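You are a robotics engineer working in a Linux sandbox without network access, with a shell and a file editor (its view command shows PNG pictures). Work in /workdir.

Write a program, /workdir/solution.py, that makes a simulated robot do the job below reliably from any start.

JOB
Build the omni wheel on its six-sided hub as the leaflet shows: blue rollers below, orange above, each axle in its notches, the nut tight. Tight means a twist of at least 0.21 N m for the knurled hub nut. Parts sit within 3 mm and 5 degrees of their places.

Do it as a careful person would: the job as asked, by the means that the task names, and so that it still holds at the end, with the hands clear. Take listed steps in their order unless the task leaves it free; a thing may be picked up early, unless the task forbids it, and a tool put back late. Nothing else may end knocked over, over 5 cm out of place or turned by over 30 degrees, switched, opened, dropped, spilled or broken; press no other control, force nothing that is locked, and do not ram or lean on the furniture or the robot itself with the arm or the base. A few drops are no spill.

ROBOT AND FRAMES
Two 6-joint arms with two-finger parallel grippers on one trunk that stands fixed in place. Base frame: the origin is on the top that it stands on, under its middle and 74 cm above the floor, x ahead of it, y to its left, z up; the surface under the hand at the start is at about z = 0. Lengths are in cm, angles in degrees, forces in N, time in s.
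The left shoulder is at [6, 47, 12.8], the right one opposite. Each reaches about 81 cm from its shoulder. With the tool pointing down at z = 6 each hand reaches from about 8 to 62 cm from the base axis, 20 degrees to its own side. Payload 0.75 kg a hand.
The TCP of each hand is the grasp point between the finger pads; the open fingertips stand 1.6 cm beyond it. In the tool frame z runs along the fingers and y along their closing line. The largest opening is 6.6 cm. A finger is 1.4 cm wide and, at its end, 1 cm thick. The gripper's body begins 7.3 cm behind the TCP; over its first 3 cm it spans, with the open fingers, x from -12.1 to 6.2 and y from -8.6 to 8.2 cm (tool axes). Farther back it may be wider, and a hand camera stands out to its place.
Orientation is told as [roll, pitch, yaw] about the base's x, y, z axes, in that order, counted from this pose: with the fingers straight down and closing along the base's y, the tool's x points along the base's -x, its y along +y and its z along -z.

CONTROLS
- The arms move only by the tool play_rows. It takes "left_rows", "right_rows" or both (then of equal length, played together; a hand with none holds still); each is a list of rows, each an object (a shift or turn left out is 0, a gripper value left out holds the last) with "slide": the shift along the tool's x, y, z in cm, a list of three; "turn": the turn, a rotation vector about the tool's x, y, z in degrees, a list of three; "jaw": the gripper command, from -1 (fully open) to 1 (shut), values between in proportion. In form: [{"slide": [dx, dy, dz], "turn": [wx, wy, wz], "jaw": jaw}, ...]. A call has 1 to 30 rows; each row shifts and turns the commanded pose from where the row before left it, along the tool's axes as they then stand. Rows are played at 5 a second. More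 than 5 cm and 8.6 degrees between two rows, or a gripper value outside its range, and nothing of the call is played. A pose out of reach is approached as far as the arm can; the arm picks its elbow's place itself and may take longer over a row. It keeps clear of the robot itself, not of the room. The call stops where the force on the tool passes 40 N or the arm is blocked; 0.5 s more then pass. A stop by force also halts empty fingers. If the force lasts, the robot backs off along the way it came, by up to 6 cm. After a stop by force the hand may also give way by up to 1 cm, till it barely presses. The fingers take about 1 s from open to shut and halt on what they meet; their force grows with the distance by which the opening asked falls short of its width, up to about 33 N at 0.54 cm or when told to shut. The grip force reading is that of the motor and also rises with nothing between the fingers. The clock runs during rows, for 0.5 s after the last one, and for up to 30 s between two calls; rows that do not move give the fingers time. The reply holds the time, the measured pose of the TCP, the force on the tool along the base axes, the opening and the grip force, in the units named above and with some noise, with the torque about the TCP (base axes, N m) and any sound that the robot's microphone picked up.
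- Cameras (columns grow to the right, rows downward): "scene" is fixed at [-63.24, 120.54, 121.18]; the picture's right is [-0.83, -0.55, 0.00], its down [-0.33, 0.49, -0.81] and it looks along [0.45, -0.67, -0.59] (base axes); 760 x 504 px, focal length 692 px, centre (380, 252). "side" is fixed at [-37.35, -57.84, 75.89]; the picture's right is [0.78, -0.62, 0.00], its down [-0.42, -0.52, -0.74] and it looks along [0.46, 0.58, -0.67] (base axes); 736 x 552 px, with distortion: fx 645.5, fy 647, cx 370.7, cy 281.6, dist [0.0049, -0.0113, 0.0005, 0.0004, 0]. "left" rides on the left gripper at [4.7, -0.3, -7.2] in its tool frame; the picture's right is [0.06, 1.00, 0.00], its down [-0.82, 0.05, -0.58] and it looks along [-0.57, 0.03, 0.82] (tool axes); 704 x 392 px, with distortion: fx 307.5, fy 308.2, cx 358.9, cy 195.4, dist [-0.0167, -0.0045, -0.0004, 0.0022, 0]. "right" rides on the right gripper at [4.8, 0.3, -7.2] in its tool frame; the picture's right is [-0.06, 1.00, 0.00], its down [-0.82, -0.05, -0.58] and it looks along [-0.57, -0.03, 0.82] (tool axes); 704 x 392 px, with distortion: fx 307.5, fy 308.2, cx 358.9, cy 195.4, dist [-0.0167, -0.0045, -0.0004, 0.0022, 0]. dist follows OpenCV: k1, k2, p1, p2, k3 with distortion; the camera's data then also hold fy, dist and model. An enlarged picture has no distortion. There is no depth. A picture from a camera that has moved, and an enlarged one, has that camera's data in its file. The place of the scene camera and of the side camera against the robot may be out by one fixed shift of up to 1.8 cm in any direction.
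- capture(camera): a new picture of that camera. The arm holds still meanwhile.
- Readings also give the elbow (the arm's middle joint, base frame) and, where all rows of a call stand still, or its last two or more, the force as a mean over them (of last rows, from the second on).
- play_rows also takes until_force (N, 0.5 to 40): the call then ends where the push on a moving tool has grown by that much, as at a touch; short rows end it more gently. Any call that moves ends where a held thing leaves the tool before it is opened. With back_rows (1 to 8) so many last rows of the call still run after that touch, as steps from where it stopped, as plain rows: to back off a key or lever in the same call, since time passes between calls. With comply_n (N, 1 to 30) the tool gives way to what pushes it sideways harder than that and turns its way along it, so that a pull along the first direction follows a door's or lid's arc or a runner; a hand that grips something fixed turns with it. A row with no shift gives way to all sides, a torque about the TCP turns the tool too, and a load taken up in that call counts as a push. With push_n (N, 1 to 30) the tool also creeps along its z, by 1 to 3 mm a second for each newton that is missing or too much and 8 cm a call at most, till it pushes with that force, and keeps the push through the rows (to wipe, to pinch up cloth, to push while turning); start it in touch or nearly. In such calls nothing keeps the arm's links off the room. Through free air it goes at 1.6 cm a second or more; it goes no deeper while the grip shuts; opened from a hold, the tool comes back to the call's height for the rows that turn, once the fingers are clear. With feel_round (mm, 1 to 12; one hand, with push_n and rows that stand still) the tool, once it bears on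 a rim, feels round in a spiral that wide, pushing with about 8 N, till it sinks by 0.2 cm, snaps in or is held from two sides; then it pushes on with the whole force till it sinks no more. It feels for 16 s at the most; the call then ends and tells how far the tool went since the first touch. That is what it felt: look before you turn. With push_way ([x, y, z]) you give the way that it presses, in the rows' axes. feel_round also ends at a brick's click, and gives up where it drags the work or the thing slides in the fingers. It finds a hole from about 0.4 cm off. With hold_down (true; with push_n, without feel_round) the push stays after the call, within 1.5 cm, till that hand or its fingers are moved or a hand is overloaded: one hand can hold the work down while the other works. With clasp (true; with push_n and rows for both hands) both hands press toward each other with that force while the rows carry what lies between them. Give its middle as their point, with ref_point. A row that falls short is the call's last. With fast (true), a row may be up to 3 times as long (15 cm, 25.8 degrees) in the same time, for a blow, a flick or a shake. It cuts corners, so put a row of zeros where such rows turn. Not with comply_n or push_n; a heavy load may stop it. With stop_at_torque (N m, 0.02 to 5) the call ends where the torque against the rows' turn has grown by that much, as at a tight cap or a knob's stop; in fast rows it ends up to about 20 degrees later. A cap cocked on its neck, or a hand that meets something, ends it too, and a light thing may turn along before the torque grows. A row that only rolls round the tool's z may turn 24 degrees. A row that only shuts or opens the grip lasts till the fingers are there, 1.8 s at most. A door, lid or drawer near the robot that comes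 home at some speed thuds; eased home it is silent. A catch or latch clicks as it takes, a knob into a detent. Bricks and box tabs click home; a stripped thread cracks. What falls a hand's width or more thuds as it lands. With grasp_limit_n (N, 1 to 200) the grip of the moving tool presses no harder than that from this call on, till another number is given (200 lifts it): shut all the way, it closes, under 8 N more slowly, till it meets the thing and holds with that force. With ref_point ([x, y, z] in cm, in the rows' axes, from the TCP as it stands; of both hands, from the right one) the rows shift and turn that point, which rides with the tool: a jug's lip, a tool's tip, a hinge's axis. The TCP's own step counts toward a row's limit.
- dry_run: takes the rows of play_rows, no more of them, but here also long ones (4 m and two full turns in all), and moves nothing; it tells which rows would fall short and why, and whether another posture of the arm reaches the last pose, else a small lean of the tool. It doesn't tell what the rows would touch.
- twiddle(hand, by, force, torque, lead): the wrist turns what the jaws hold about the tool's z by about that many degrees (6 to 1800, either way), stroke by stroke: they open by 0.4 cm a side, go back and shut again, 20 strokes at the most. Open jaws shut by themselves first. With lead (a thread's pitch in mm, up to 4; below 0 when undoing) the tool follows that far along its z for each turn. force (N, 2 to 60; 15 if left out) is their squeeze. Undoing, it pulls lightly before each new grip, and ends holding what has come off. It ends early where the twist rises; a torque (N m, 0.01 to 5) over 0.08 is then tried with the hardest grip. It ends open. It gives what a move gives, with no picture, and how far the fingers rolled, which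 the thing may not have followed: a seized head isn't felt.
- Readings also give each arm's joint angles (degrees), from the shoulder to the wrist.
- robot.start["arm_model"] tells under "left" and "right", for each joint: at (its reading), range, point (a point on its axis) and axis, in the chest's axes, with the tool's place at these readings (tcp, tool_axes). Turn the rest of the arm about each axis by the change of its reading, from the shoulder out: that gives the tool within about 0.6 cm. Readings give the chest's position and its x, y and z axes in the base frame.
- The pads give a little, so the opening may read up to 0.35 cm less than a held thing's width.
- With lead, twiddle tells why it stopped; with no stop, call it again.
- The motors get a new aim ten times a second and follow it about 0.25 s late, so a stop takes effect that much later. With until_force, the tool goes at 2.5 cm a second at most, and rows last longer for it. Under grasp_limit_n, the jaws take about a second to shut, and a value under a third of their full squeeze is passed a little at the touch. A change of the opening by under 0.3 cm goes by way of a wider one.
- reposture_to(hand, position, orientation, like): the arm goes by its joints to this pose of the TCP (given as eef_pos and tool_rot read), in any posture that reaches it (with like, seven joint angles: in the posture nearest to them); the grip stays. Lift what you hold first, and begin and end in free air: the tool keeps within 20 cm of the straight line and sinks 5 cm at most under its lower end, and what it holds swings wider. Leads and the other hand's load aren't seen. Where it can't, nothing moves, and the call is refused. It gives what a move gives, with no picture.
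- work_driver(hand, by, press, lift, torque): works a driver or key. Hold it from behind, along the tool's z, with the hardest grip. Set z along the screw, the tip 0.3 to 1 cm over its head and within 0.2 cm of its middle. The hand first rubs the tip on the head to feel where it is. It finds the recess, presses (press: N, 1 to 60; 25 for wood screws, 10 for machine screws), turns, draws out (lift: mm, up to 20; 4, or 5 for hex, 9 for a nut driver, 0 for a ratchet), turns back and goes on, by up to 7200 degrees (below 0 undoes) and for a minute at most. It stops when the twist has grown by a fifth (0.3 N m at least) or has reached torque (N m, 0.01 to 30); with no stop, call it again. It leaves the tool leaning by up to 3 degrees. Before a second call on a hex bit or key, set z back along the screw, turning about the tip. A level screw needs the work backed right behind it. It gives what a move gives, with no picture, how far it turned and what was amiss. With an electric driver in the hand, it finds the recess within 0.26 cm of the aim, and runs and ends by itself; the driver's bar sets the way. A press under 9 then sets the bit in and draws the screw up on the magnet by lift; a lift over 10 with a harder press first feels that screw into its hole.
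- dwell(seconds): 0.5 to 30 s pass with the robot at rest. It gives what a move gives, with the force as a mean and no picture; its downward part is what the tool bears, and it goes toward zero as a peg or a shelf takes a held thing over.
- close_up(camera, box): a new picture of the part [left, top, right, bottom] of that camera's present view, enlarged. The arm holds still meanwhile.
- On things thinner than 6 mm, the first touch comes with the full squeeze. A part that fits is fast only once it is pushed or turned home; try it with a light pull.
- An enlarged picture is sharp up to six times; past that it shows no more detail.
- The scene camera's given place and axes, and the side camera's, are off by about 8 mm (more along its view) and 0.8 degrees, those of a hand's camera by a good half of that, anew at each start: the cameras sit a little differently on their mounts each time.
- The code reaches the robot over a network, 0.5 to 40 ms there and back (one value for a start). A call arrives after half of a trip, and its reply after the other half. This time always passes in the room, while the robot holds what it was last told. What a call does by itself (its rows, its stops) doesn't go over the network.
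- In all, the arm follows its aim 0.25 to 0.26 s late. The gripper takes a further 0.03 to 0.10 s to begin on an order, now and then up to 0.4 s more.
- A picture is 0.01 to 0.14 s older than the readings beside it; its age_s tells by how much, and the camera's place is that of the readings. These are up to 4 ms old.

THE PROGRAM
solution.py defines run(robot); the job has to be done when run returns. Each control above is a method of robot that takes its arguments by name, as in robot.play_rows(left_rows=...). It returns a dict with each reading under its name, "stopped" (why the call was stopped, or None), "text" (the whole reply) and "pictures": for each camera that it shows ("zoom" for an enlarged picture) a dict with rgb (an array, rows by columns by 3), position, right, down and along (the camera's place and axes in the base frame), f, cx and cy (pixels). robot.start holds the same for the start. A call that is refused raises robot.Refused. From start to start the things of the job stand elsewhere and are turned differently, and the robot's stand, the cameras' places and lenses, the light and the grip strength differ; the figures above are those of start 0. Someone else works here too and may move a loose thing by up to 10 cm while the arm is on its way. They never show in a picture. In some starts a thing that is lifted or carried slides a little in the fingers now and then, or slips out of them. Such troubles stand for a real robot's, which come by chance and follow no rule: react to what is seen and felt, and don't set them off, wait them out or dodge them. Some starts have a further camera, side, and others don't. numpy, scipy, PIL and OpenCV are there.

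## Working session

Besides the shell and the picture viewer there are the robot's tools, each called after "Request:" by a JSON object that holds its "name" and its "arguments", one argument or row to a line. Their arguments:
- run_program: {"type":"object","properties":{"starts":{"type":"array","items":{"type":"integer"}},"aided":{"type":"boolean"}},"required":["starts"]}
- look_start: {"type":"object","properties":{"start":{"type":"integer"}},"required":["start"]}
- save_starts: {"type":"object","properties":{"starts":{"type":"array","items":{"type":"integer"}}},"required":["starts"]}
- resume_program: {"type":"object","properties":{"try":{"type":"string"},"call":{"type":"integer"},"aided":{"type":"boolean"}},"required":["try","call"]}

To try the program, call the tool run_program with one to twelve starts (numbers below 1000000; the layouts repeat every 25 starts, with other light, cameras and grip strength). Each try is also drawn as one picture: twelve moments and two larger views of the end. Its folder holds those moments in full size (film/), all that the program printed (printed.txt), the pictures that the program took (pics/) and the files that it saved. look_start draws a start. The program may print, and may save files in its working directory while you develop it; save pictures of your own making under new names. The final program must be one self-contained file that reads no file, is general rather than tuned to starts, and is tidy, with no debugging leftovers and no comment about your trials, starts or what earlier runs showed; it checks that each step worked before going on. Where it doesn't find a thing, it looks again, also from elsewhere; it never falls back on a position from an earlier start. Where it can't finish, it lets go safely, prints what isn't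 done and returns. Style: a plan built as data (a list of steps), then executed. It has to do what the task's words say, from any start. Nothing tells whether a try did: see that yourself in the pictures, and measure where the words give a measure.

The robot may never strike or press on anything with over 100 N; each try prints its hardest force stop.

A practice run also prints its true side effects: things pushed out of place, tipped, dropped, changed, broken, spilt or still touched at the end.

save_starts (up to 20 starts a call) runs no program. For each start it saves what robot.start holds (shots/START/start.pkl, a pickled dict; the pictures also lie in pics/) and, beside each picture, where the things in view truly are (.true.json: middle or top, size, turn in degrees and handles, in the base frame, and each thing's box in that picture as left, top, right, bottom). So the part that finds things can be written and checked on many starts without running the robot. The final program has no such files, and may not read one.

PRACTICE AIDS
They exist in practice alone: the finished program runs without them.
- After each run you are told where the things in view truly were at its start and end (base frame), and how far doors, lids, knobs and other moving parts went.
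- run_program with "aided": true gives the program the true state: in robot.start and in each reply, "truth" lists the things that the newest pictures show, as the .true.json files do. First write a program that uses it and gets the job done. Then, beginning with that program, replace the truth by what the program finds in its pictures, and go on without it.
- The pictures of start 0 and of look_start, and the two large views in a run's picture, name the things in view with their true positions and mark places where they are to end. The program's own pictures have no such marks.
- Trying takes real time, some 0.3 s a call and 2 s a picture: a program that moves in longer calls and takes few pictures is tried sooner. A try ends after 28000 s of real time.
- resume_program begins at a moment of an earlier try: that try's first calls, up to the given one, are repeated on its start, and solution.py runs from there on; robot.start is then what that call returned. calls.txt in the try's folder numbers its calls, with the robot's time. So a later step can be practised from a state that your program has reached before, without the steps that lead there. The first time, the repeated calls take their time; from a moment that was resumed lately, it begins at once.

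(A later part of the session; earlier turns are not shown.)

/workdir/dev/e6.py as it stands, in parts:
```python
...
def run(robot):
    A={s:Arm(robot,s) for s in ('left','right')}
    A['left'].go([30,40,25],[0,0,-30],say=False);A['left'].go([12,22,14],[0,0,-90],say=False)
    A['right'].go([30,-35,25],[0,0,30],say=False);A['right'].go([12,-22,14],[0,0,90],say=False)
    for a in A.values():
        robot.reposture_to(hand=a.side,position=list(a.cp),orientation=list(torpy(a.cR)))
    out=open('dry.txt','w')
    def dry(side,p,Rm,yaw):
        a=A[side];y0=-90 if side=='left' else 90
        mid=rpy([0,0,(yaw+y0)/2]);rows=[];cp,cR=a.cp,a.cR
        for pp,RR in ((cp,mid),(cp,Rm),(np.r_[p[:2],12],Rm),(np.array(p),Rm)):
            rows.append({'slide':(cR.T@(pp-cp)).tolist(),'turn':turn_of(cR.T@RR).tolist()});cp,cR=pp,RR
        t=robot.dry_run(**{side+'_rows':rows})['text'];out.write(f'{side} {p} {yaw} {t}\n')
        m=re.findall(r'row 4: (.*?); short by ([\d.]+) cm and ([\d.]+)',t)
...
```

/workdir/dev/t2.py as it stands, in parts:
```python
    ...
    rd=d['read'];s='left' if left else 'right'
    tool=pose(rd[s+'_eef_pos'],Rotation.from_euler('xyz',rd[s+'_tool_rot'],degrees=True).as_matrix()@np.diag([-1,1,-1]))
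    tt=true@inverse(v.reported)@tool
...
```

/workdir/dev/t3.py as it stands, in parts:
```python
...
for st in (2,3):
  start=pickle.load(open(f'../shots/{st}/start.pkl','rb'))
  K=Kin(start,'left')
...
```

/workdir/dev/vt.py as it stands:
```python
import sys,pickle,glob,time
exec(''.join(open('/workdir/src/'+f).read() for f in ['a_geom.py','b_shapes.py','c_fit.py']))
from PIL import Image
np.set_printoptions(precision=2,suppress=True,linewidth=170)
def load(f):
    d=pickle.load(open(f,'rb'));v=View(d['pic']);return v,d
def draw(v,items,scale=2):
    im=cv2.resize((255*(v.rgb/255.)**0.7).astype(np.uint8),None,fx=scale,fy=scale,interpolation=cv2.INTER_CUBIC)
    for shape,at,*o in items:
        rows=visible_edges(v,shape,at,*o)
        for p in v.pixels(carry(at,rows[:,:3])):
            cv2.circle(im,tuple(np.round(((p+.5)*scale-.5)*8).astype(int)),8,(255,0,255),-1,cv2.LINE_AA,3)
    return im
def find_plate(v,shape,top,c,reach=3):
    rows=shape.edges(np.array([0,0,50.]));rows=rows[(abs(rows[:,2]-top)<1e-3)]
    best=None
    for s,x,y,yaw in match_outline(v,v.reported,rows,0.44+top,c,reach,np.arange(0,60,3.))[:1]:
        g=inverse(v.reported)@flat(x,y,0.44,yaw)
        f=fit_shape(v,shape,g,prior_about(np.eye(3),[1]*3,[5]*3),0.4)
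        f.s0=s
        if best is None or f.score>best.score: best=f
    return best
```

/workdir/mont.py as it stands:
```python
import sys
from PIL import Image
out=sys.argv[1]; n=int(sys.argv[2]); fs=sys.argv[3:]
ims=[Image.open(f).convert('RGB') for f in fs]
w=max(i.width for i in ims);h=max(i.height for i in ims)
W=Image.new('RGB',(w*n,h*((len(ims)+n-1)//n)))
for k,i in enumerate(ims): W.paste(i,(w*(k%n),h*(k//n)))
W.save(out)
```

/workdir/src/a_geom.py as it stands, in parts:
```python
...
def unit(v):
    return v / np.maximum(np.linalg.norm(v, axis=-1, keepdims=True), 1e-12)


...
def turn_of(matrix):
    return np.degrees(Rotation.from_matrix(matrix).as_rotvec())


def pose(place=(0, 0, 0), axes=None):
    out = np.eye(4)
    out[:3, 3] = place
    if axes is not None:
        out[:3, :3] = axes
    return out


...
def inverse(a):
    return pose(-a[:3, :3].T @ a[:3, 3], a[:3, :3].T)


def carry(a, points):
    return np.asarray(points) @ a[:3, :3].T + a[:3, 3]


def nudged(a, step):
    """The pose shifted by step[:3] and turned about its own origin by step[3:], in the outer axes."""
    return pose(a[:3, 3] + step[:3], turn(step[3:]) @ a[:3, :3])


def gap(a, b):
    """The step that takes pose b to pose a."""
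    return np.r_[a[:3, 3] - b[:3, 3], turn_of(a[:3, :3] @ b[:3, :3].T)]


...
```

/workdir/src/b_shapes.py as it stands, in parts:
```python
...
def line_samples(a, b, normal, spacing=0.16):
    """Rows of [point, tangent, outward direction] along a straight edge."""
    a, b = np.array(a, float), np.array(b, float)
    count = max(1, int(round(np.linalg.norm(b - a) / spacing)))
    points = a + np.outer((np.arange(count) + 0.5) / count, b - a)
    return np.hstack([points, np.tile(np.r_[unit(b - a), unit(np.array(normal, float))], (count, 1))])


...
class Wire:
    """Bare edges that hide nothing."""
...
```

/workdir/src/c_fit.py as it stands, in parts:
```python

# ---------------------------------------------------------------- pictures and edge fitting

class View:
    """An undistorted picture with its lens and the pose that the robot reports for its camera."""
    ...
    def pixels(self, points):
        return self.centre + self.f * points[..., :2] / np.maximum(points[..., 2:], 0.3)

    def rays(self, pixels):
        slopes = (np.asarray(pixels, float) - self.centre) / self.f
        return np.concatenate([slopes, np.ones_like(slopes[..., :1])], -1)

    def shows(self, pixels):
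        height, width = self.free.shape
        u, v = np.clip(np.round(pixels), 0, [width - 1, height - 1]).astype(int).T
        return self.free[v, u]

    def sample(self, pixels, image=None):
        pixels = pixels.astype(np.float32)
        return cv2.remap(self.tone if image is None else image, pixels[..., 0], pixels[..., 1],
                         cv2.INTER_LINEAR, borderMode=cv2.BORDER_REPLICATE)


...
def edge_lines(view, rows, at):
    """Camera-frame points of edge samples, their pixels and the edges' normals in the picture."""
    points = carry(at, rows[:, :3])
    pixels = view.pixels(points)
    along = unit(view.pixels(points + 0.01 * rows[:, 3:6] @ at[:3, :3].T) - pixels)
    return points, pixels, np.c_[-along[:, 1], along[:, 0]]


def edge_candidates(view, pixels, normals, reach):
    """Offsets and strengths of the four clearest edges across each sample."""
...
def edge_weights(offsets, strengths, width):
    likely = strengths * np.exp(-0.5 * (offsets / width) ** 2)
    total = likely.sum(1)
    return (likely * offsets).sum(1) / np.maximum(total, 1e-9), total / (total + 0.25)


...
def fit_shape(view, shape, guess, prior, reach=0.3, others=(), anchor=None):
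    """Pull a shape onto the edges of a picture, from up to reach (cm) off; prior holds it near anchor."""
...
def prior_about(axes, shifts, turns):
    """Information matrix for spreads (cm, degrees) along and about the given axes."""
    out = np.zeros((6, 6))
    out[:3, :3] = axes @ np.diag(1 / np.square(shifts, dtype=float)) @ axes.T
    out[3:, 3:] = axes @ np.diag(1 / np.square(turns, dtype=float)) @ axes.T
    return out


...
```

View /workdir/v/a.png

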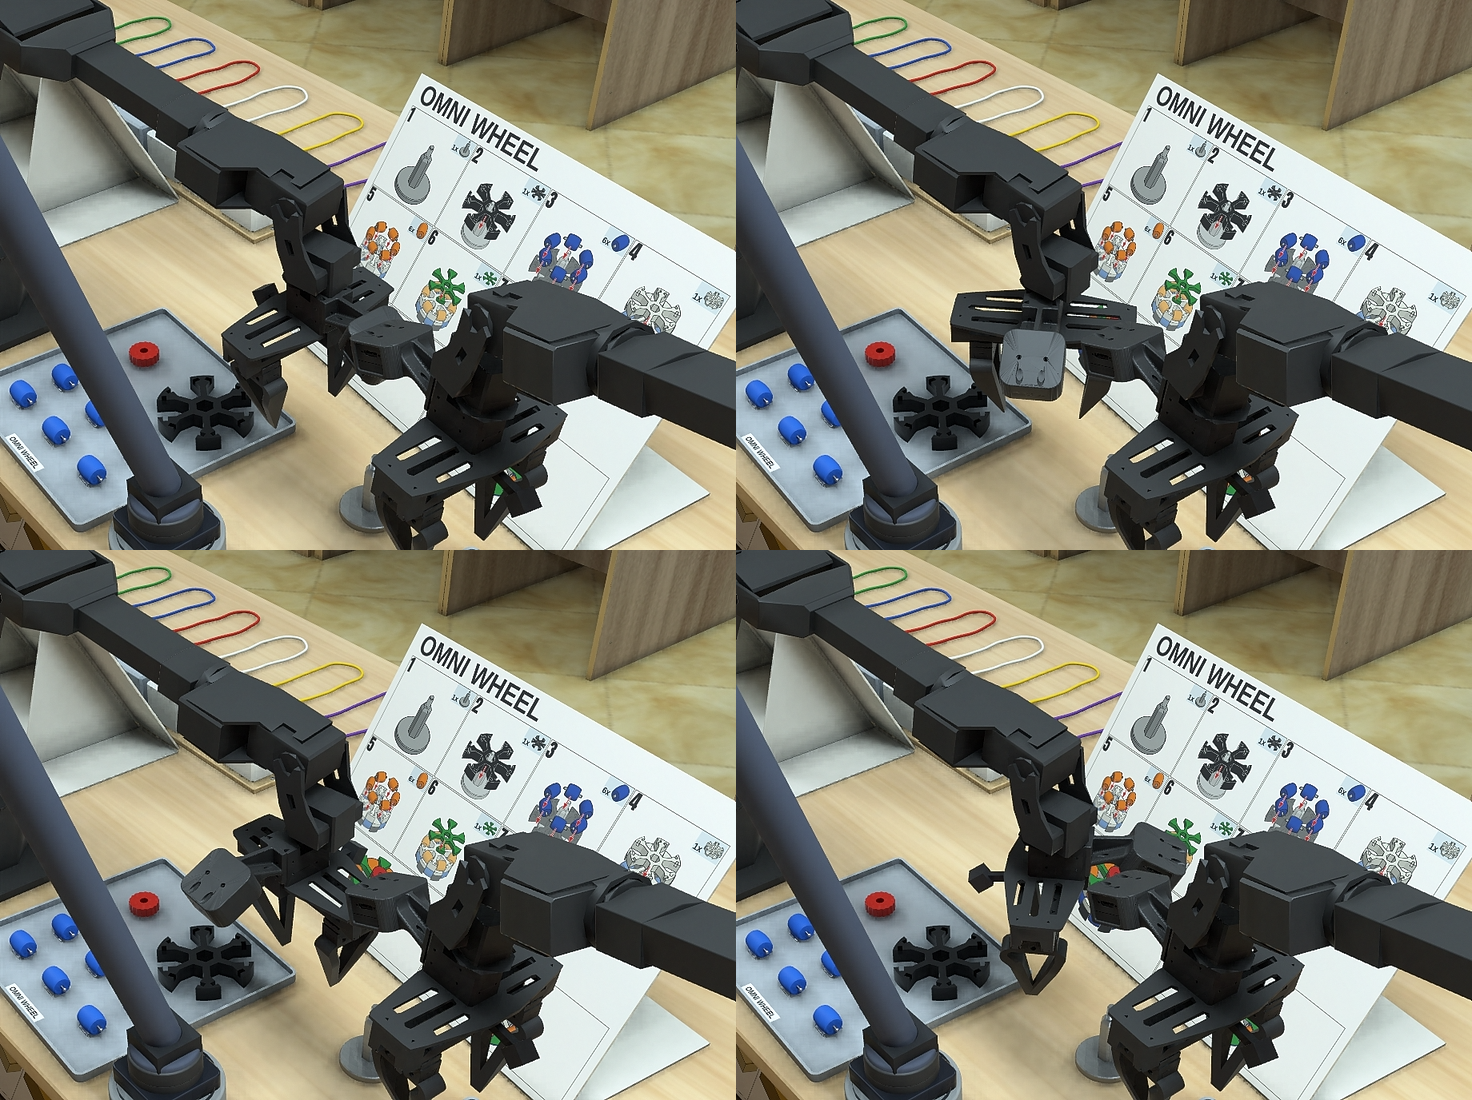

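```bash
cd /workdir/dev; cat > t4.py <<'EOF'
from vt import *
import json
tiles=[]
for s in range(25):
    st=pickle.load(open(f'../shots/{s}/start.pkl','rb'));p=st['pictures']['side']
    th=json.load(open(f'../shots/{s}/pics/000_side.true.json'))['things']
    C=pose(p['position'],np.c_[p['right'],p['down'],p['along']]);Ci=inverse(C)
    def pr(P):
        c=carry(Ci,P);return np.stack([p['cx']+p['f']*c[...,0]/c[...,2],p['cy']+p['f']*c[...,1]/c[...,2]],-1)
    off=np.median([(np.array(t['box'][:2])+t['box'][2:])/2-pr(np.array(t['centre'])) for t in th if 'box' in t and 'roller' not in t['name']],0)
    X,Y=np.meshgrid(np.arange(5,45,1/7),np.arange(22,-22,-1/5))
    px=(pr(np.stack([X,Y,0*X],-1))+off).astype(np.float32)
    im=cv2.remap(p['rgb'],px[...,0],px[...,1],cv2.INTER_LINEAR)
    for x in (20,25,30,35): cv2.line(im,((x-5)*7,0),((x-5)*7,219),(255,0,0) if x==25 else (0,120,255),1)
    cv2.putText(im,str(s),(2,16),0,.6,(0,0,0),2);tiles.append(im)
Image.fromarray(np.vstack([np.hstack(tiles[5*k:5*k+5]) for k in range(5)])).save('../v/a.png')
EOF
python t4.py
```

```text
(no output)
```

View /workdir/v/a.png

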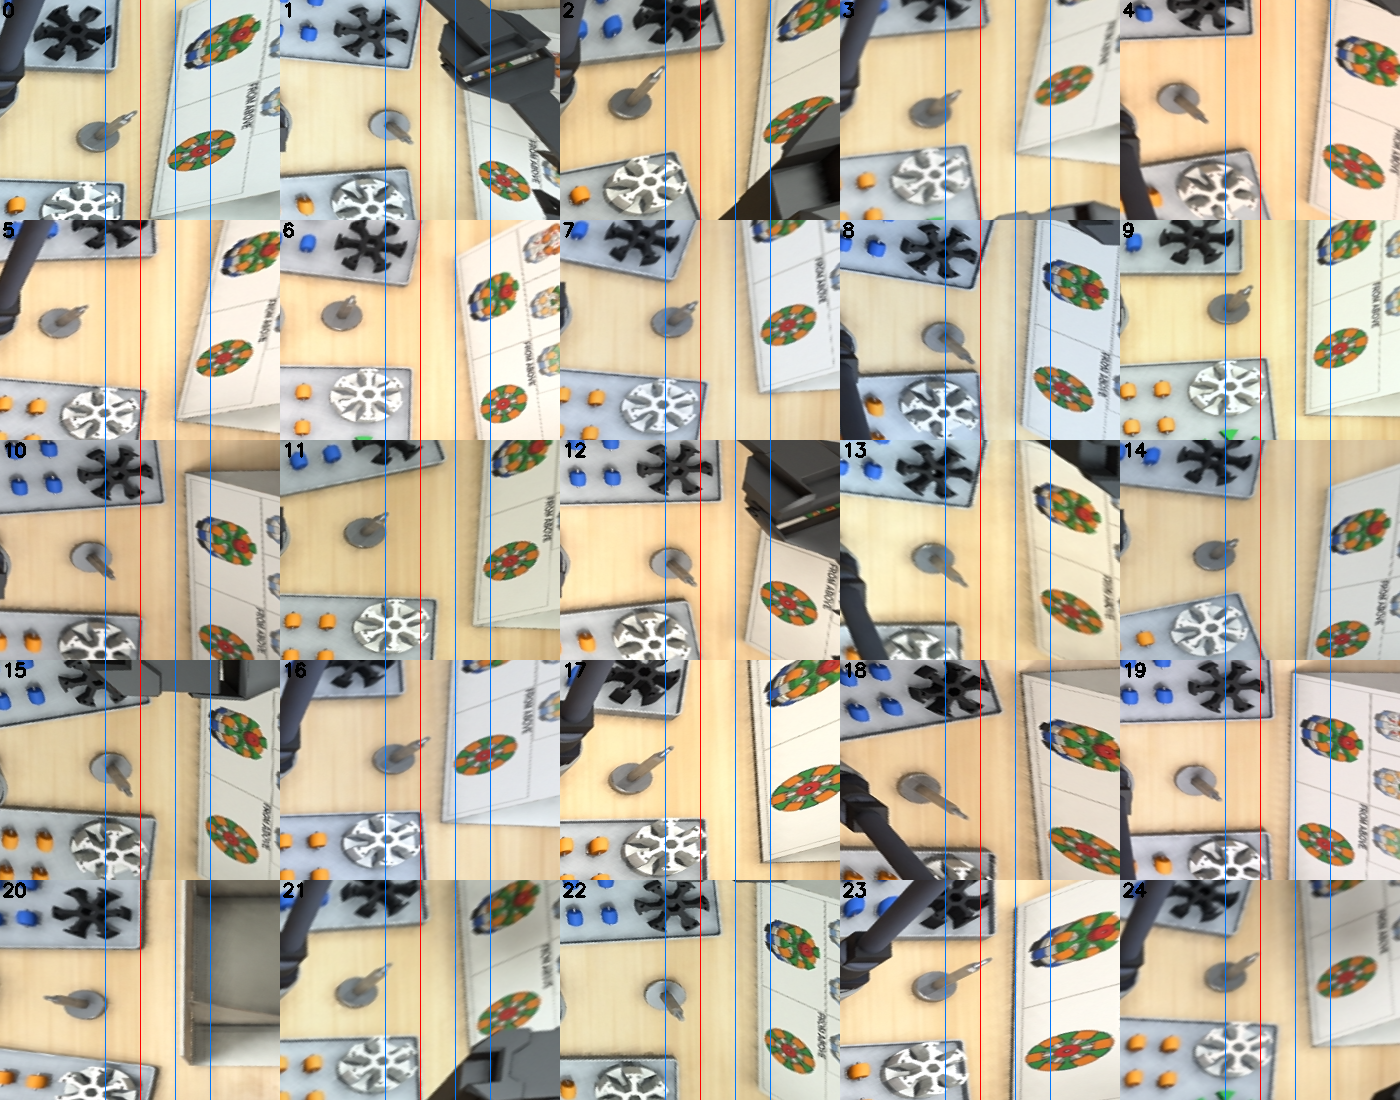

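```bash
cd /workdir/dev; cat > t5.py <<'EOF'
from vt import *
ims=[]
for n in ['Fz0','Fz1','Fz2','Fz3','F0','F2']:
    v,d=load(f'../runs/007_start3/{n}.pkl')
    g=cv2.resize(v.tone.mean(2),None,fx=4,fy=4,interpolation=cv2.INTER_CUBIC)
    m=(g<135).astype(np.uint8);m=cv2.morphologyEx(m,cv2.MORPH_OPEN,np.ones((9,9)))
    cs,_=cv2.findContours(m,cv2.RETR_EXTERNAL,cv2.CHAIN_APPROX_NONE)
    print(n,v.f,v.centre,d['read']['left_gripper_width'])
    im=(255*(v.rgb/255.)**0.5).astype(np.uint8)
    for c in cs:
        if cv2.contourArea(c)>16*8000:
            p=(cv2.approxPolyDP(c,5,True)[:,0]+.5)/4-.5
            p=p[p[:,1]<260]
            if n[1]=='z':print('  ',p.round(1).tolist())
            for q in p: cv2.circle(im,tuple(q.astype(int)),2,(255,0,0),-1)
    ims.append(im)
Image.fromarray(np.vstack([np.hstack(ims[2*k:2*k+2]) for k in range(3)])).save('../v/a.png')
EOF
python t5.py
```

```text
Fz0 670.0 [350.4 186.5] 6.6
   []
   [[577.9, 60.9], [559.4, 126.6], [703.4, 98.9], [588.9, 61.1]]
   [[78.9, 28.9], [67.1, 28.1], [-0.4, 41.9], [91.9, 98.4]]
Fz1 670.0 [350.4 186.5] 4.41
   [[496.4, 56.1], [483.1, 121.9], [703.4, 130.6], [694.4, 126.9], [703.4, 109.6], [703.4, 93.9], [696.9, 102.1], [687.4, 123.4], [685.4, 123.9], [509.9, 56.6]]
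   [[-0.4, 71.4], [171.9, 103.6], [165.1, 35.1], [153.4, 33.4]]
Fz2 670.0 [350.4 186.5] 2.21
   [[-0.4, 112.9], [703.4, 174.4], [677.9, 162.9], [703.4, 112.9], [703.4, 97.4], [699.1, 100.9], [670.1, 159.4], [427.4, 51.1], [415.4, 50.6], [405.9, 117.1], [251.4, 107.4], [249.4, 40.4], [236.4, 39.1]]
Fz3 670.0 [350.4 186.5] 0.4
   [[-0.4, 161.1], [703.4, 227.4], [653.9, 200.1], [703.4, 101.9], [703.4, 87.1], [701.1, 88.1], [648.1, 196.6], [358.9, 47.1], [347.4, 47.9], [345.1, 79.9], [342.6, 88.9], [331.9, 86.4], [318.4, 86.4], [316.9, 82.9], [317.6, 44.4], [311.6, 43.1], [303.6, 44.1]]
F0 289.5 [362.4 193.6] 6.6
F2 289.5 [362.4 193.6] 2.21
```

View /workdir/v/a.png

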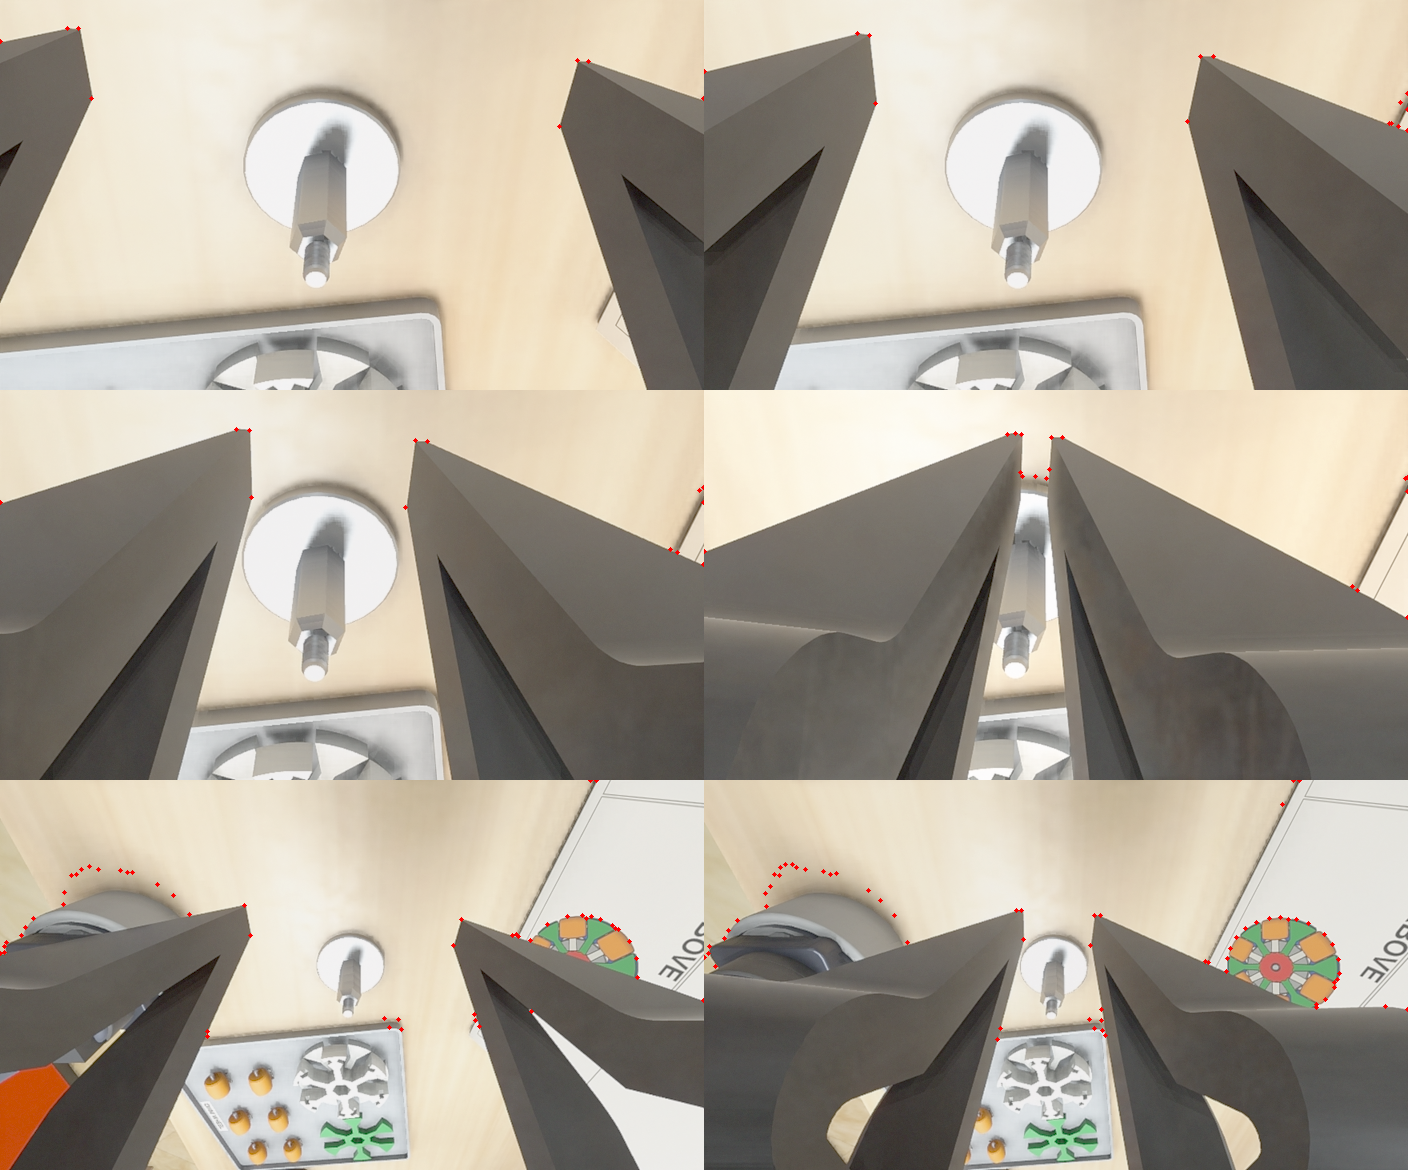

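```bash
cd /workdir/dev; cat > t6.py <<'EOF'
from vt import *
from scipy.optimize import least_squares
def finger_rows(x,w):
    xn,xf,z,t,sn,so,sf=x
    rows=[]
    for s in (-1,1):
        y=s*w/2
        rows+= [line_samples([xn,y,z],[xf,y,z],[0,-s,1],0.05),
                line_samples([xn,y,z],[xn,y+s*t,z],[1,0,1],0.05),
                line_samples([xn,y+s*t,z],[xn+3*sn,y+s*(t+3*so),z-3],[1,s,0],0.1),
                line_samples([xf,y,z],[xf-3*sf,y,z-3],[-1,-s,0],0.1)]
    return rows
V=[]
for n in ['Fz0','Fz1','Fz2','F0','F1','F2']:
    v,d=load(f'../runs/007_start3/{n}.pkl');rd=d['read']
    tool=pose(rd['left_eef_pos'],Rotation.from_euler('xyz',rd['left_tool_rot'],degrees=True).as_matrix()@np.diag([-1,1,-1]))
    M=nudged(inverse(tool)@v.reported,np.array([0.07,0.29,0.37,-0.29,-0.43,0.06]));V.append((v,rd['left_gripper_width'],M))
def rows_of(x,w):
    xn,xf,z,t,sn,so,sf=x[:7];out=[]
    for s in (-1,1):
        y=s*w/2+x[7]
        for a,b,n in (([xn,y,z],[xf,y,z],12),([xn,y,z],[xn,y+s*t,z],2),([xn,y+s*t,z],[xn+3*sn,y+s*(t+3*so),z-3],25),([xf,y,z],[xf-3*sf,y,z-3],25)):
            a,b=np.array(a),np.array(b);P=a+np.outer((np.arange(n)+.5)/n,b-a);out.append(np.hstack([P,np.tile(np.r_[unit(b-a),0,0,0],(n,1))]))
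    return np.vstack(out)
x=np.array([1.07,0.07,1.54,.16,.3,.33,.3,-.05,0])
for width in (12,8,5,3,2,1.2,1.2):
    obs=[]
    for v,w,M in V:
        r=rows_of(x,w);p,px,n=edge_lines(v,r,inverse(M));o,st=edge_candidates(v,px,n,2.5*width)
        m,wt=edge_weights(o,st**6,width);wt*=v.shows(px);obs.append((px+m[:,None]*n,n,wt))
    def res(x):
        return np.concatenate([np.sqrt(wt)*np.sum((v.pixels(carry(inverse(nudged(M,np.r_[0,0,0,0,0,x[8]])),rows_of(x,w)[:,:3]))-t)*n,1) for (v,w,M),(t,n,wt) in zip(V,obs)])
    s=least_squares(res,x,loss='soft_l1');x=s.x;print(width,x.round(3).tolist(),np.sqrt(np.mean(s.fun**2)),np.mean([o[2].mean() for o in obs]))
# average over start pictures
out=[]
for st in range(25):
    S=pickle.load(open(f'../shots/{st}/start.pkl','rb'))
    for side in ('left','right'):
        p=dict(S['pictures'][side]);K=np.array([[p['f'],0,p['cx']-.5],[0,p.get('fy',p['f']),p['cy']-.5],[0,0,1]]);K2=K.copy();K2[1,1]=p['f']
        p['rgb']=cv2.undistort(p['rgb'],K,np.array(p['dist']),None,K2);v=View(p)
        tool=pose(S[side+'_eef_pos'],Rotation.from_euler('xyz',S[side+'_tool_rot'],degrees=True).as_matrix()@np.diag([-1,1,-1]))
        M=inverse(tool)@v.reported;W=Wire([rows_of(np.r_[x[:7],0,0],S[side+'_gripper_width'])])
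        best=None
        for dx in (-.5,0,.5):
          for dy in (-.3,.3):
            g=inverse(M)@pose([dx-.2,dy,0]);f=fit_shape(v,W,g,prior_about(np.eye(3),[.5]*3,[.5]*3),0.6,anchor=inverse(M))
            if best is None or f.score>best.score: best=f
        out.append(np.r_[gap(M@best.at,pose()),best.score,M[:3,3]])
out=np.array(out);ok=out[:,6]>.7;print(ok.sum(),'\n',out[ok].mean(0),'\n',out[ok].std(0));print(out[:8])
EOF
python t6.py
```

```text
12 [0.927, -0.084, 1.552, 0.254, 0.179, 0.63, 0.078, 0.066, -0.375] 2.5367631900495304 0.6934879038550311
8 [0.948, -0.078, 1.54, 0.156, 0.168, 0.559, 0.101, 0.087, -0.552] 2.0255450919787634 0.7314160185600548
5 [0.95, -0.062, 1.538, 0.18, 0.159, 0.586, 0.128, 0.088, -0.521] 1.48310440380347 0.7040902060859207
3 [0.956, -0.059, 1.533, 0.185, 0.159, 0.576, 0.138, 0.097, -0.568] 1.209298398568829 0.6410791791448207
2 [0.957, -0.059, 1.526, 0.188, 0.155, 0.587, 0.145, 0.106, -0.582] 0.9536352060997499 0.505782897691812
1.2 [0.96, -0.081, 1.529, 0.161, 0.159, 0.586, 0.128, 0.129, -0.639] 0.586707062437765 0.2753052156604802
1.2 [0.955, -0.163, 1.542, 0.139, 0.162, 0.593, 0.063, 0.152, -0.686] 0.5663060131521856 0.20844556955914753
50 
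 [-0.18 -0.03  0.27  0.06  0.6  -0.07  0.9   4.75 -0.02 -7.12] 
 [0.41 0.33 0.52 0.51 0.39 0.39 0.04 0.11 0.32 0.08]
[[-0.76 -0.17  0.42 -0.01  1.19 -0.4   0.94  4.81 -0.44 -7.14]
 [-0.12  0.03  0.09 -0.    1.03 -0.42  0.9   4.72  0.32 -7.12]
 [-0.35 -0.42  0.27  0.35  0.77 -0.2   0.87  4.63 -0.14 -7.11]
 [-0.83  0.37  1.11 -0.19  0.63 -0.24  0.96  4.69  0.29 -7.03]
 [ 0.01  0.43  0.06  0.08  0.58  0.36  0.89  4.84 -0.14 -7.16]
 [-0.39 -0.12  0.27  0.33  0.87 -0.1   0.93  4.73  0.26 -7.14]
 [ 0.15 -0.59 -0.33 -0.89  0.52 -0.11  0.86  4.68 -0.53 -7.15]
 [-0.18  0.19  0.29 -0.06  1.23 -0.28  0.91  4.73  0.31 -7.13]]
```

```bash
cd /workdir/dev; cat > t7.py <<'EOF'
from vt import *
from scipy.optimize import least_squares
C={'Fz0':[(78.9,28.9),(91.9,98.4),(577.9,60.9),(559.4,126.6)],'Fz1':[(165.1,35.1),(171.9,103.6),(496.4,56.1),(483.1,121.9)],'Fz2':[(249.4,40.4),(251.4,107.4),(415.4,50.6),(405.9,117.1)]}
for n,c in C.items():
    v,d=load(f'../runs/007_start3/{n}.pkl');rd=d['read'];w=rd['left_gripper_width']
    tool=pose(rd['left_eef_pos'],Rotation.from_euler('xyz',rd['left_tool_rot'],degrees=True).as_matrix()@np.diag([-1,1,-1]))
    M=inverse(tool)@v.reported
    if n=='Fz0':print(M.round(3))
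    M=nudged(M,np.array([0.07,0.29,0.37,-0.29,-0.43,0.06]))
    def hit(px,z=None,y=None):
        r=v.rays(px)@M[:3,:3].T;k=2 if y is None else 1
        return M[:3,3]+r*(((z if y is None else y)-M[k,3])/r[...,k])[...,None]
    print(n,w,hit(np.array(c),1.55).round(2).tolist())
    g=cv2.resize(v.tone.mean(2),None,fx=4,fy=4,interpolation=cv2.INTER_CUBIC)
    m=(g<135).astype(np.uint8)
    for row in (150,200,250,300):
        r=m[row*4];e=(np.nonzero(np.diff(r.astype(int)))[0]+1)/4-.5
        a,b=e[0] if n!='Fz0' or row<260 else e[0],e[-1]
        print('   far edge',row,hit(np.array([a,row]),y=-w/2),hit(np.array([b,row]),y=w/2))
EOF
python t7.py
```

```text
[[ 0.06 -0.82 -0.57  4.53]
 [ 1.    0.05  0.03 -0.23]
 [ 0.   -0.57  0.82 -7.16]
 [ 0.    0.    0.    1.  ]]
Fz0 6.6 [[0.98, -3.27, 1.55], [-0.04, -3.27, 1.55], [0.91, 3.37, 1.55], [-0.12, 3.37, 1.55]]
   far edge 150 [-0.28 -3.3   0.58] [-0.1   3.3   0.89]
   far edge 200 [-0.43 -3.3  -0.3 ] [-0.26  3.3  -0.03]
   far edge 250 [-0.56 -3.3  -1.07] [-0.4   3.3  -0.83]
   far edge 300 [-0.68 -3.3  -1.74] [-0.52  3.3  -1.53]
Fz1 4.41 [[0.97, -2.17, 1.55], [-0.05, -2.18, 1.55], [0.92, 2.25, 1.55], [-0.1, 2.24, 1.55]]
   far edge 150 [-0.23 -2.21  0.61] [-0.08  2.21  0.77]
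   far edge 200 [-0.33 -2.21 -0.35] [-0.19  2.21 -0.21]
   far edge 250 [-0.41 -2.21 -1.17] [-0.27  2.21 -1.05]
   far edge 300 [-0.48 -2.21 -1.86] [-0.34  2.21 -1.77]
Fz2 2.21 [[0.98, -1.05, 1.55], [-0.02, -1.05, 1.55], [0.96, 1.15, 1.55], [-0.05, 1.13, 1.55]]
   far edge 150 [-0.18 -1.1   0.69] [ 3.59  1.1  -5.06]
   far edge 200 [-0.13 -1.1  -0.48] [ 0.13  1.1  -0.66]
   far edge 250 [-0.1 -1.1 -1.4] [ 0.18  1.1  -1.58]
   far edge 300 [-0.07 -1.1  -2.16] [-31.16   1.1   28.89]
```

```bash
cd /workdir/dev; sed -i 's/\[xf-3\*sf,y,z-3\],25/[xf-3*sf,y+s*3*x[9],z-3],25/; s/x=np.array(\[1.07,0.07,1.54,.16,.3,.33,.3,-.05,0\])/x=np.array([0.96,-0.06,1.55,.16,.3,.4,.3,.04,-.6,.09])/; s/np.r_\[x\[:7\],0,0\]/np.r_[x[:7],0,0,x[9]]/' t6.py; python t6.py
```

```text
12 [0.946, -0.058, 1.538, 0.17, 0.157, 0.708, 0.382, 0.082, -0.47, 0.123] 2.0007871678643463 0.7528197899395486
8 [0.951, -0.054, 1.535, 0.147, 0.164, 0.57, 0.363, 0.087, -0.5, 0.107] 1.3745391900053452 0.7228008623818551
5 [0.949, -0.057, 1.538, 0.18, 0.158, 0.589, 0.339, 0.083, -0.481, 0.095] 0.8110275774595537 0.7156201242001327
3 [0.955, -0.057, 1.535, 0.185, 0.16, 0.573, 0.334, 0.087, -0.53, 0.092] 0.5902638716677749 0.6728589124622447
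2 [0.956, -0.056, 1.53, 0.191, 0.16, 0.573, 0.335, 0.091, -0.546, 0.092] 0.5032477678507963 0.5462524046758362
1.2 [0.962, -0.068, 1.522, 0.178, 0.157, 0.58, 0.322, 0.096, -0.555, 0.089] 0.380589415422488 0.3250599011475303
1.2 [0.964, -0.076, 1.521, 0.169, 0.157, 0.585, 0.314, 0.097, -0.55, 0.087] 0.4093819079506916 0.2995683359586065
50 
 [-0.18 -0.03  0.26  0.01  0.1  -0.08  0.99  4.75 -0.02 -7.12] 
 [0.41 0.32 0.52 0.24 0.32 0.28 0.02 0.11 0.32 0.08]
[[-0.76 -0.16  0.4   0.21  0.58 -0.27  0.97  4.81 -0.44 -7.14]
 [-0.12  0.05  0.08  0.34  0.53 -0.23  0.99  4.72  0.32 -7.12]
 [-0.35 -0.41  0.25  0.42  0.23 -0.15  0.93  4.63 -0.14 -7.11]
 [-0.83  0.38  1.1  -0.08  0.03 -0.18  1.    4.69  0.29 -7.03]
 [ 0.    0.42  0.07 -0.37  0.14  0.13  1.    4.84 -0.14 -7.16]
 [-0.39 -0.13  0.25  0.15  0.28 -0.2   0.99  4.73  0.26 -7.14]
 [ 0.14 -0.53 -0.33  0.26  0.13  0.48  0.99  4.68 -0.53 -7.15]
 [-0.17  0.19  0.28 -0.06  0.63 -0.29  1.    4.73  0.31 -7.13]]
```

```bash
cd /workdir/dev; python - <<'EOF'
s=open('t6.py').read()
s=s[:s.index('# average')].replace('st**6','st**2*(st>.9)')+'''
ims=[]
for v,w,M in V[:4]:
    ims.append(draw(v,[(Wire([rows_of(x,w)]),inverse(nudged(M,np.r_[0,0,0,0,0,x[8]])))],1))
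Image.fromarray(np.vstack([np.hstack(ims[:2]),np.hstack(ims[2:])])).save('../v/a.png')
r=s.fun.reshape(6,2,-1)
print(r[2,:,::3].round(1));print(r[5,:,::3].round(1))
'''
exec(s)
EOF
```

```text
12 [0.947, -0.058, 1.537, 0.216, 0.156, 0.692, 0.386, 0.085, -0.5, 0.124] 2.0697062253491634 0.7533393087115591
8 [0.95, -0.055, 1.534, 0.173, 0.166, 0.556, 0.369, 0.092, -0.54, 0.111] 1.5032952008542726 0.7243445341963791
5 [0.947, -0.058, 1.538, 0.199, 0.16, 0.576, 0.338, 0.085, -0.5, 0.095] 0.9049819530852243 0.7140910233041317
3 [0.953, -0.057, 1.535, 0.195, 0.161, 0.568, 0.334, 0.088, -0.536, 0.092] 0.597689719100374 0.6700838910051695
2 [0.957, -0.057, 1.531, 0.19, 0.16, 0.571, 0.334, 0.091, -0.554, 0.092] 0.5186137284369506 0.5434030910589845
1.2 [0.963, -0.07, 1.522, 0.178, 0.16, 0.573, 0.32, 0.097, -0.565, 0.089] 0.3882521895023383 0.3218367164515626
1.2 [0.964, -0.078, 1.52, 0.169, 0.159, 0.578, 0.311, 0.098, -0.562, 0.086] 0.41800046192823126 0.29598690874087613
[[-0.1  0.1  0.1  0.1  0.   0.   0.   0.   0.   0.   0.   0.   0.   0.   3.6  2.9  0.   0.   0.   0.   0.   0. ]
 [ 0.   0.   0.   0.   1.5  0.2  0.  -0.  -0.1 -0.1  0.   0.   0.   0.   0.   0.   0.   0.   0.   0.   0.   0. ]]
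[[-0.1  0.   0.  -0.   0.  -0.6 -0.5 -0.4 -0.4 -0.3 -0.2 -0.1  0.1 -0.2 -0.5  1.7 -0.4 -0.4 -0.4 -0.4 -0.4 -0.4]
 [-0.6 -0.6 -0.5 -0.5  0.6  0.   0.  -0.1 -0.2 -0.1 -0.2 -0.3 -0.3 -0.1 -0.1 -0.1 -0.   0.   0.1  0.2  0.2 -0.2]]
```

View /workdir/v/a.png

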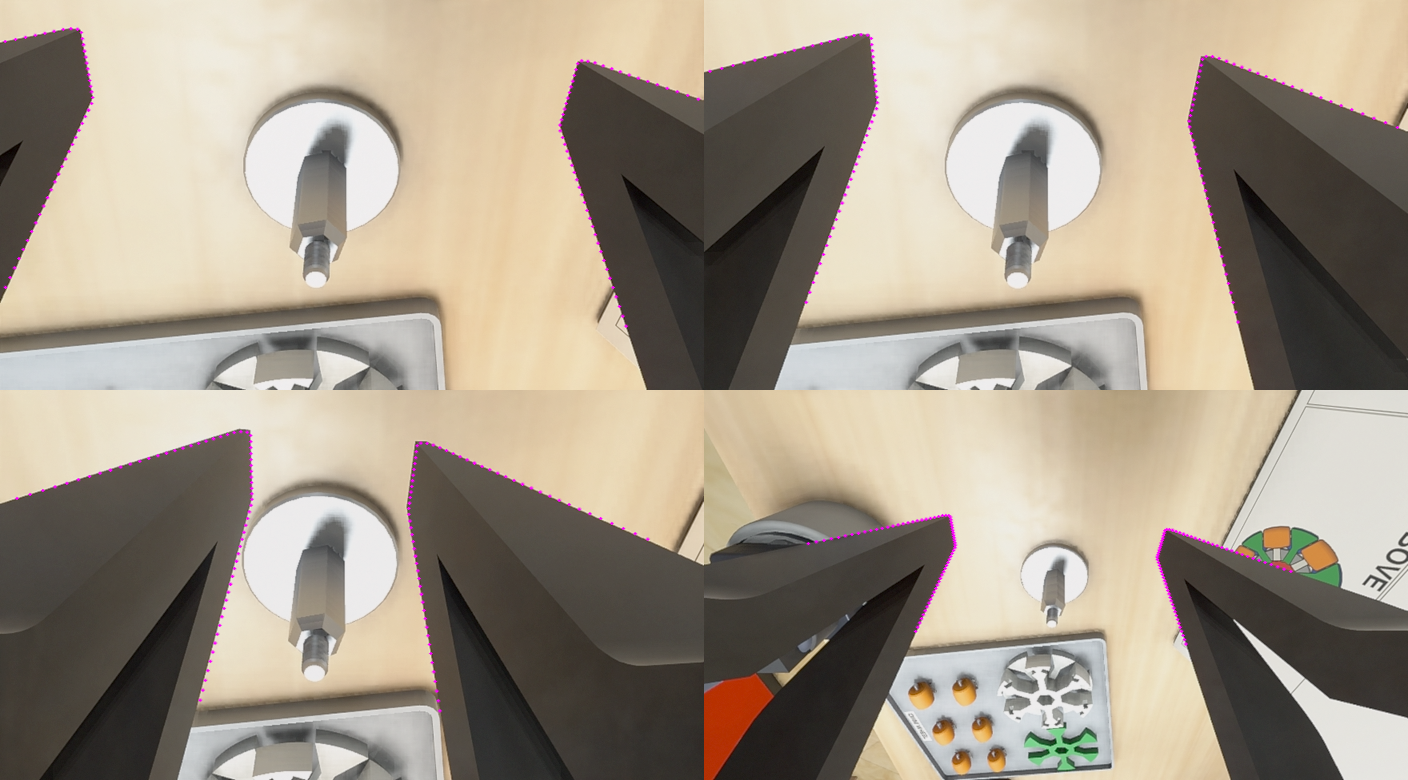

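```bash
cd /workdir/dev; cat > t8.py <<'EOF'
from vt import *
for a,b in [('007_start3/F0','007_start3/Fz0'),('007_start3/F2','007_start3/Fz2'),('006_start3/H0','006_start3/H0z'),('006_start2/H0','006_start2/H0z'),('006_start2/B0','006_start2/B0z'),('006_start3/B0','006_start3/B0z')]:
    va,da=load(f'../runs/{a}.pkl');vb,db=load(f'../runs/{b}.pkl')
    h,w=vb.rgb.shape[:2];px=np.stack(np.meshgrid(np.arange(w),np.arange(h)),-1)
    R=va.reported[:3,:3].T@vb.reported[:3,:3]
    im=va.sample(va.pixels(vb.rays(px)@R.T*10)).mean(2)
    tb=cv2.GaussianBlur(vb.tone.mean(2),(0,0),1.5)
    cc,W=cv2.findTransformECC(tb,im,np.eye(2,3,dtype=np.float32),cv2.MOTION_AFFINE)
    print(a,va.f,va.centre,va.rgb.shape,vb.f,vb.centre,vb.rgb.shape,turn_of(R),round(cc,3),'scale',W[0,0].round(4),W[1,1].round(4),'shift at mid',W@[w/2,h/2,1]-[w/2,h/2])
print({k:v for k,v in db['pic'].items() if k!='rgb'})
S=pickle.load(open('../shots/3/start.pkl','rb'));print({k:v for k,v in S['pictures']['left'].items() if k!='rgb'})
EOF
python t8.py; grep -n "Fz" e3.py e4.py | head -3
```

```text
007_start3/F0 289.5 [362.4 193.6] (390, 704, 3) 670.0 [350.4 186.5] (390, 704, 3) [0. 0. 0.] 0.996 scale 1.002 0.9997 shift at mid [0.29 0.33]
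007_start3/F2 289.5 [362.4 193.6] (390, 704, 3) 670.0 [350.4 186.5] (390, 704, 3) [0. 0. 0.] 0.998 scale 1.0013 1.0001 shift at mid [0.22 0.33]
006_start3/H0 448.3 [364.4 291.1] (390, 704, 3) 597.8 [365.6 302.9] (390, 704, 3) [-0. -0.  0.] 0.999 scale 1.0006 0.9985 shift at mid [0.18 0.09]
006_start2/H0 448.3 [364.4 291.1] (390, 704, 3) 597.8 [365.6 302.9] (390, 704, 3) [-0.01 -0.   -0.  ] 0.999 scale 1.0005 1.0 shift at mid [ 0.14 -0.05]
006_start2/B0 448.3 [364.4 291.1] (390, 704, 3) 1193.4 [379.6 526.8] (390, 704, 3) [ 0.   -0.    0.01] 0.996 scale 1.0003 0.9998 shift at mid [ 0.56 -0.98]
006_start3/B0 448.3 [364.4 291.1] (390, 704, 3) 1193.4 [379.6 526.8] (390, 704, 3) [0.01 0.   0.  ] 0.992 scale 0.9992 1.0031 shift at mid [ 0.23 -2.68]
{'position': array([ 5.84, 26.72, 13.33]), 'right': array([1.  , 0.06, 0.02]), 'down': array([ 0.04, -0.82,  0.57]), 'along': array([ 0.05, -0.57, -0.82]), 'f': 1193.4, 'cx': 380.1, 'cy': 527.3, 'age_s': 0.108}
{'position': array([35.08, 46.34, 35.61]), 'right': array([-0.06,  1.  ,  0.  ]), 'down': array([0.83, 0.05, 0.56]), 'along': array([ 0.56,  0.04, -0.83]), 'f': 307.5, 'cx': 358.9, 'cy': 195.4, 'fy': 308.2, 'dist': array([-0.02, -0.  , -0.  ,  0.  ,  0.  ]), 'model': 'radial', 'age_s': 0.1}
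e3.py:24:        L.go(L.cp,jaw=j,hold=3);shot(robot,L,'F%d'%k,[0,0,704,392]);shot(robot,L,'Fz%d'%k,[200,110,520,288])
```

```bash
cd /workdir/dev; python - <<'EOF'
s=open('t6.py').read()
s=s.replace('st**6','st**2*(st>.9)').replace("V.append((v,rd['left_gripper_width'],M))","V.append((v,rd['left_gripper_width'],V[0][2] if V else M))").replace("['Fz0','Fz1','Fz2','F0','F1','F2']","['F0','Fz0','Fz1','Fz2','F1','F2']")
open('t6.py','w').write(s)
exec(s)
EOF
```

```text
12 [0.935, -0.071, 1.533, 0.14, 0.196, 0.527, 0.385, 0.097, -0.53, 0.124] 2.0079093663096788 0.7442324026608648
8 [0.934, -0.069, 1.535, 0.146, 0.201, 0.464, 0.359, 0.1, -0.529, 0.106] 1.3888945282531147 0.7423659879360757
5 [0.936, -0.07, 1.534, 0.154, 0.208, 0.443, 0.329, 0.097, -0.518, 0.09] 0.7653964227731457 0.7239545795042116
3 [0.941, -0.07, 1.533, 0.154, 0.21, 0.433, 0.323, 0.1, -0.544, 0.088] 0.5415347644809312 0.675990771146568
2 [0.941, -0.074, 1.532, 0.156, 0.211, 0.428, 0.319, 0.102, -0.558, 0.087] 0.4838219695031428 0.5512114975780256
1.2 [0.945, -0.082, 1.524, 0.152, 0.21, 0.43, 0.308, 0.108, -0.588, 0.085] 0.40061419702423634 0.33369561797439906
1.2 [0.948, -0.095, 1.516, 0.147, 0.212, 0.427, 0.296, 0.11, -0.587, 0.082] 0.44942972775150597 0.3032475322833136
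50 
 [-0.17 -0.03  0.27  0.01  0.44 -0.09  0.99  4.75 -0.02 -7.12] 
 [0.4  0.32 0.52 0.24 0.2  0.29 0.02 0.11 0.32 0.08]
[[-0.74 -0.16  0.43  0.19  0.44 -0.22  0.97  4.81 -0.44 -7.14]
 [-0.11  0.04  0.1   0.35  0.84 -0.28  0.99  4.72  0.32 -7.12]
 [-0.34 -0.42  0.27  0.44  0.52 -0.19  0.94  4.63 -0.14 -7.11]
 [-0.82  0.38  1.11 -0.09  0.12 -0.18  1.    4.69  0.29 -7.03]
 [ 0.01  0.42  0.08 -0.36  0.49  0.22  1.    4.84 -0.14 -7.16]
 [-0.37 -0.13  0.27  0.15  0.45 -0.28  0.99  4.73  0.26 -7.14]
 [ 0.15 -0.53 -0.32  0.24  0.67  0.47  0.99  4.68 -0.53 -7.15]
 [-0.16  0.19  0.29 -0.07  0.92 -0.32  1.    4.73  0.31 -7.13]]
```

```bash
cd /workdir/dev; python - <<'EOF'
s=open('t6.py').read()
s=s[:s.index('# average')].replace('print(width','0 and print(width')+'''
for v,w,M in V:
    r=rows_of(x,w);p,px,n=edge_lines(v,r,inverse(nudged(M,np.r_[0,0,0,0,0,x[8]])));o,st=edge_candidates(v,px,n,6)
    k=np.arange(len(o)).reshape(2,-1)[:,[2,9,18,26,36,43,52,62]].ravel()
    print(w,o[k,0].round(1),st[k,0].min().round(2))
print(n[k].round(1).tolist())
'''
exec(s)
EOF
```

```text
6.6 [ 0.4  0.2  0.2  0.  -0.1  0.8  0.2 -0.5  0.2  0.1 -0.   0.   4.8 -0.4 -0.   0.4] 0.08
6.6 [ 1.   0.6  0.7  1.2 -2.   1.6  0.3 -1.4  1.1  1.   0.  -0.  -0.3 -0.3  0.4  1.8] 0.04
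4.41 [ 0.3 -0.1  0.8  0.4 -3.   0.9  0.3 -0.5  1.7  1.5  0.2  0.2  0.   0.2  0.4  0.7] 0.0
2.21 [ 0.1 -0.2  1.   0.8  0.4  0.6  0.7  0.9  1.8  1.6  0.4  0.3  0.1  0.5 -0.1 -0.4] 0.96
4.41 [ 0.2 -0.1  0.1  0.1  0.1  0.4  0.2 -0.1  0.5  0.4  0.1  0.1  0.2 -0.2 -0.  -0. ] 0.99
2.21 [ 0.   0.   0.3  0.2  0.1  0.5  0.3  0.4  0.6  0.4  0.2  0.2  0.   0.  -0.2 -0.3] 0.99
[[-1.0, 0.0], [-1.0, 0.0], [-0.3, -1.0], [-0.3, -1.0], [-0.3, -1.0], [-1.0, -0.3], [-1.0, -0.3], [-1.0, -0.3], [-1.0, -0.1], [-1.0, -0.1], [-0.4, 0.9], [-0.4, 0.9], [-0.4, 0.9], [-1.0, 0.2], [-1.0, 0.2], [-1.0, 0.2]]
```

```bash
cd /workdir/dev; sed -i 's/edge_lines(v,r,inverse(M));o,st/edge_lines(v,r,inverse(nudged(M,np.r_[0,0,0,0,0,x[8]])));o,st/' t6.py; python t6.py | tail -14 | head -6
```

```text
2 [0.946, -0.066, 1.533, 0.149, 0.208, 0.435, 0.328, 0.102, -0.57, 0.089] 0.290209960124363 0.7529043019847402
1.2 [0.946, -0.065, 1.533, 0.149, 0.207, 0.436, 0.329, 0.101, -0.568, 0.089] 0.2779723008080257 0.7497660182491076
1.2 [0.947, -0.065, 1.533, 0.149, 0.207, 0.436, 0.329, 0.101, -0.568, 0.089] 0.27783043022793424 0.7497975841247516
50 
 [-0.17 -0.03  0.25  0.01  0.22 -0.09  0.99  4.75 -0.02 -7.12] 
 [0.4  0.32 0.52 0.23 0.2  0.29 0.02 0.11 0.32 0.08]
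```

```bash
cd /workdir; python mont.py v/a.png 2 runs/006_start2/B0.png runs/006_start2/B0z.png runs/006_start3/H0z.png runs/007_start3/G1.png
```

```text
(no output)
```

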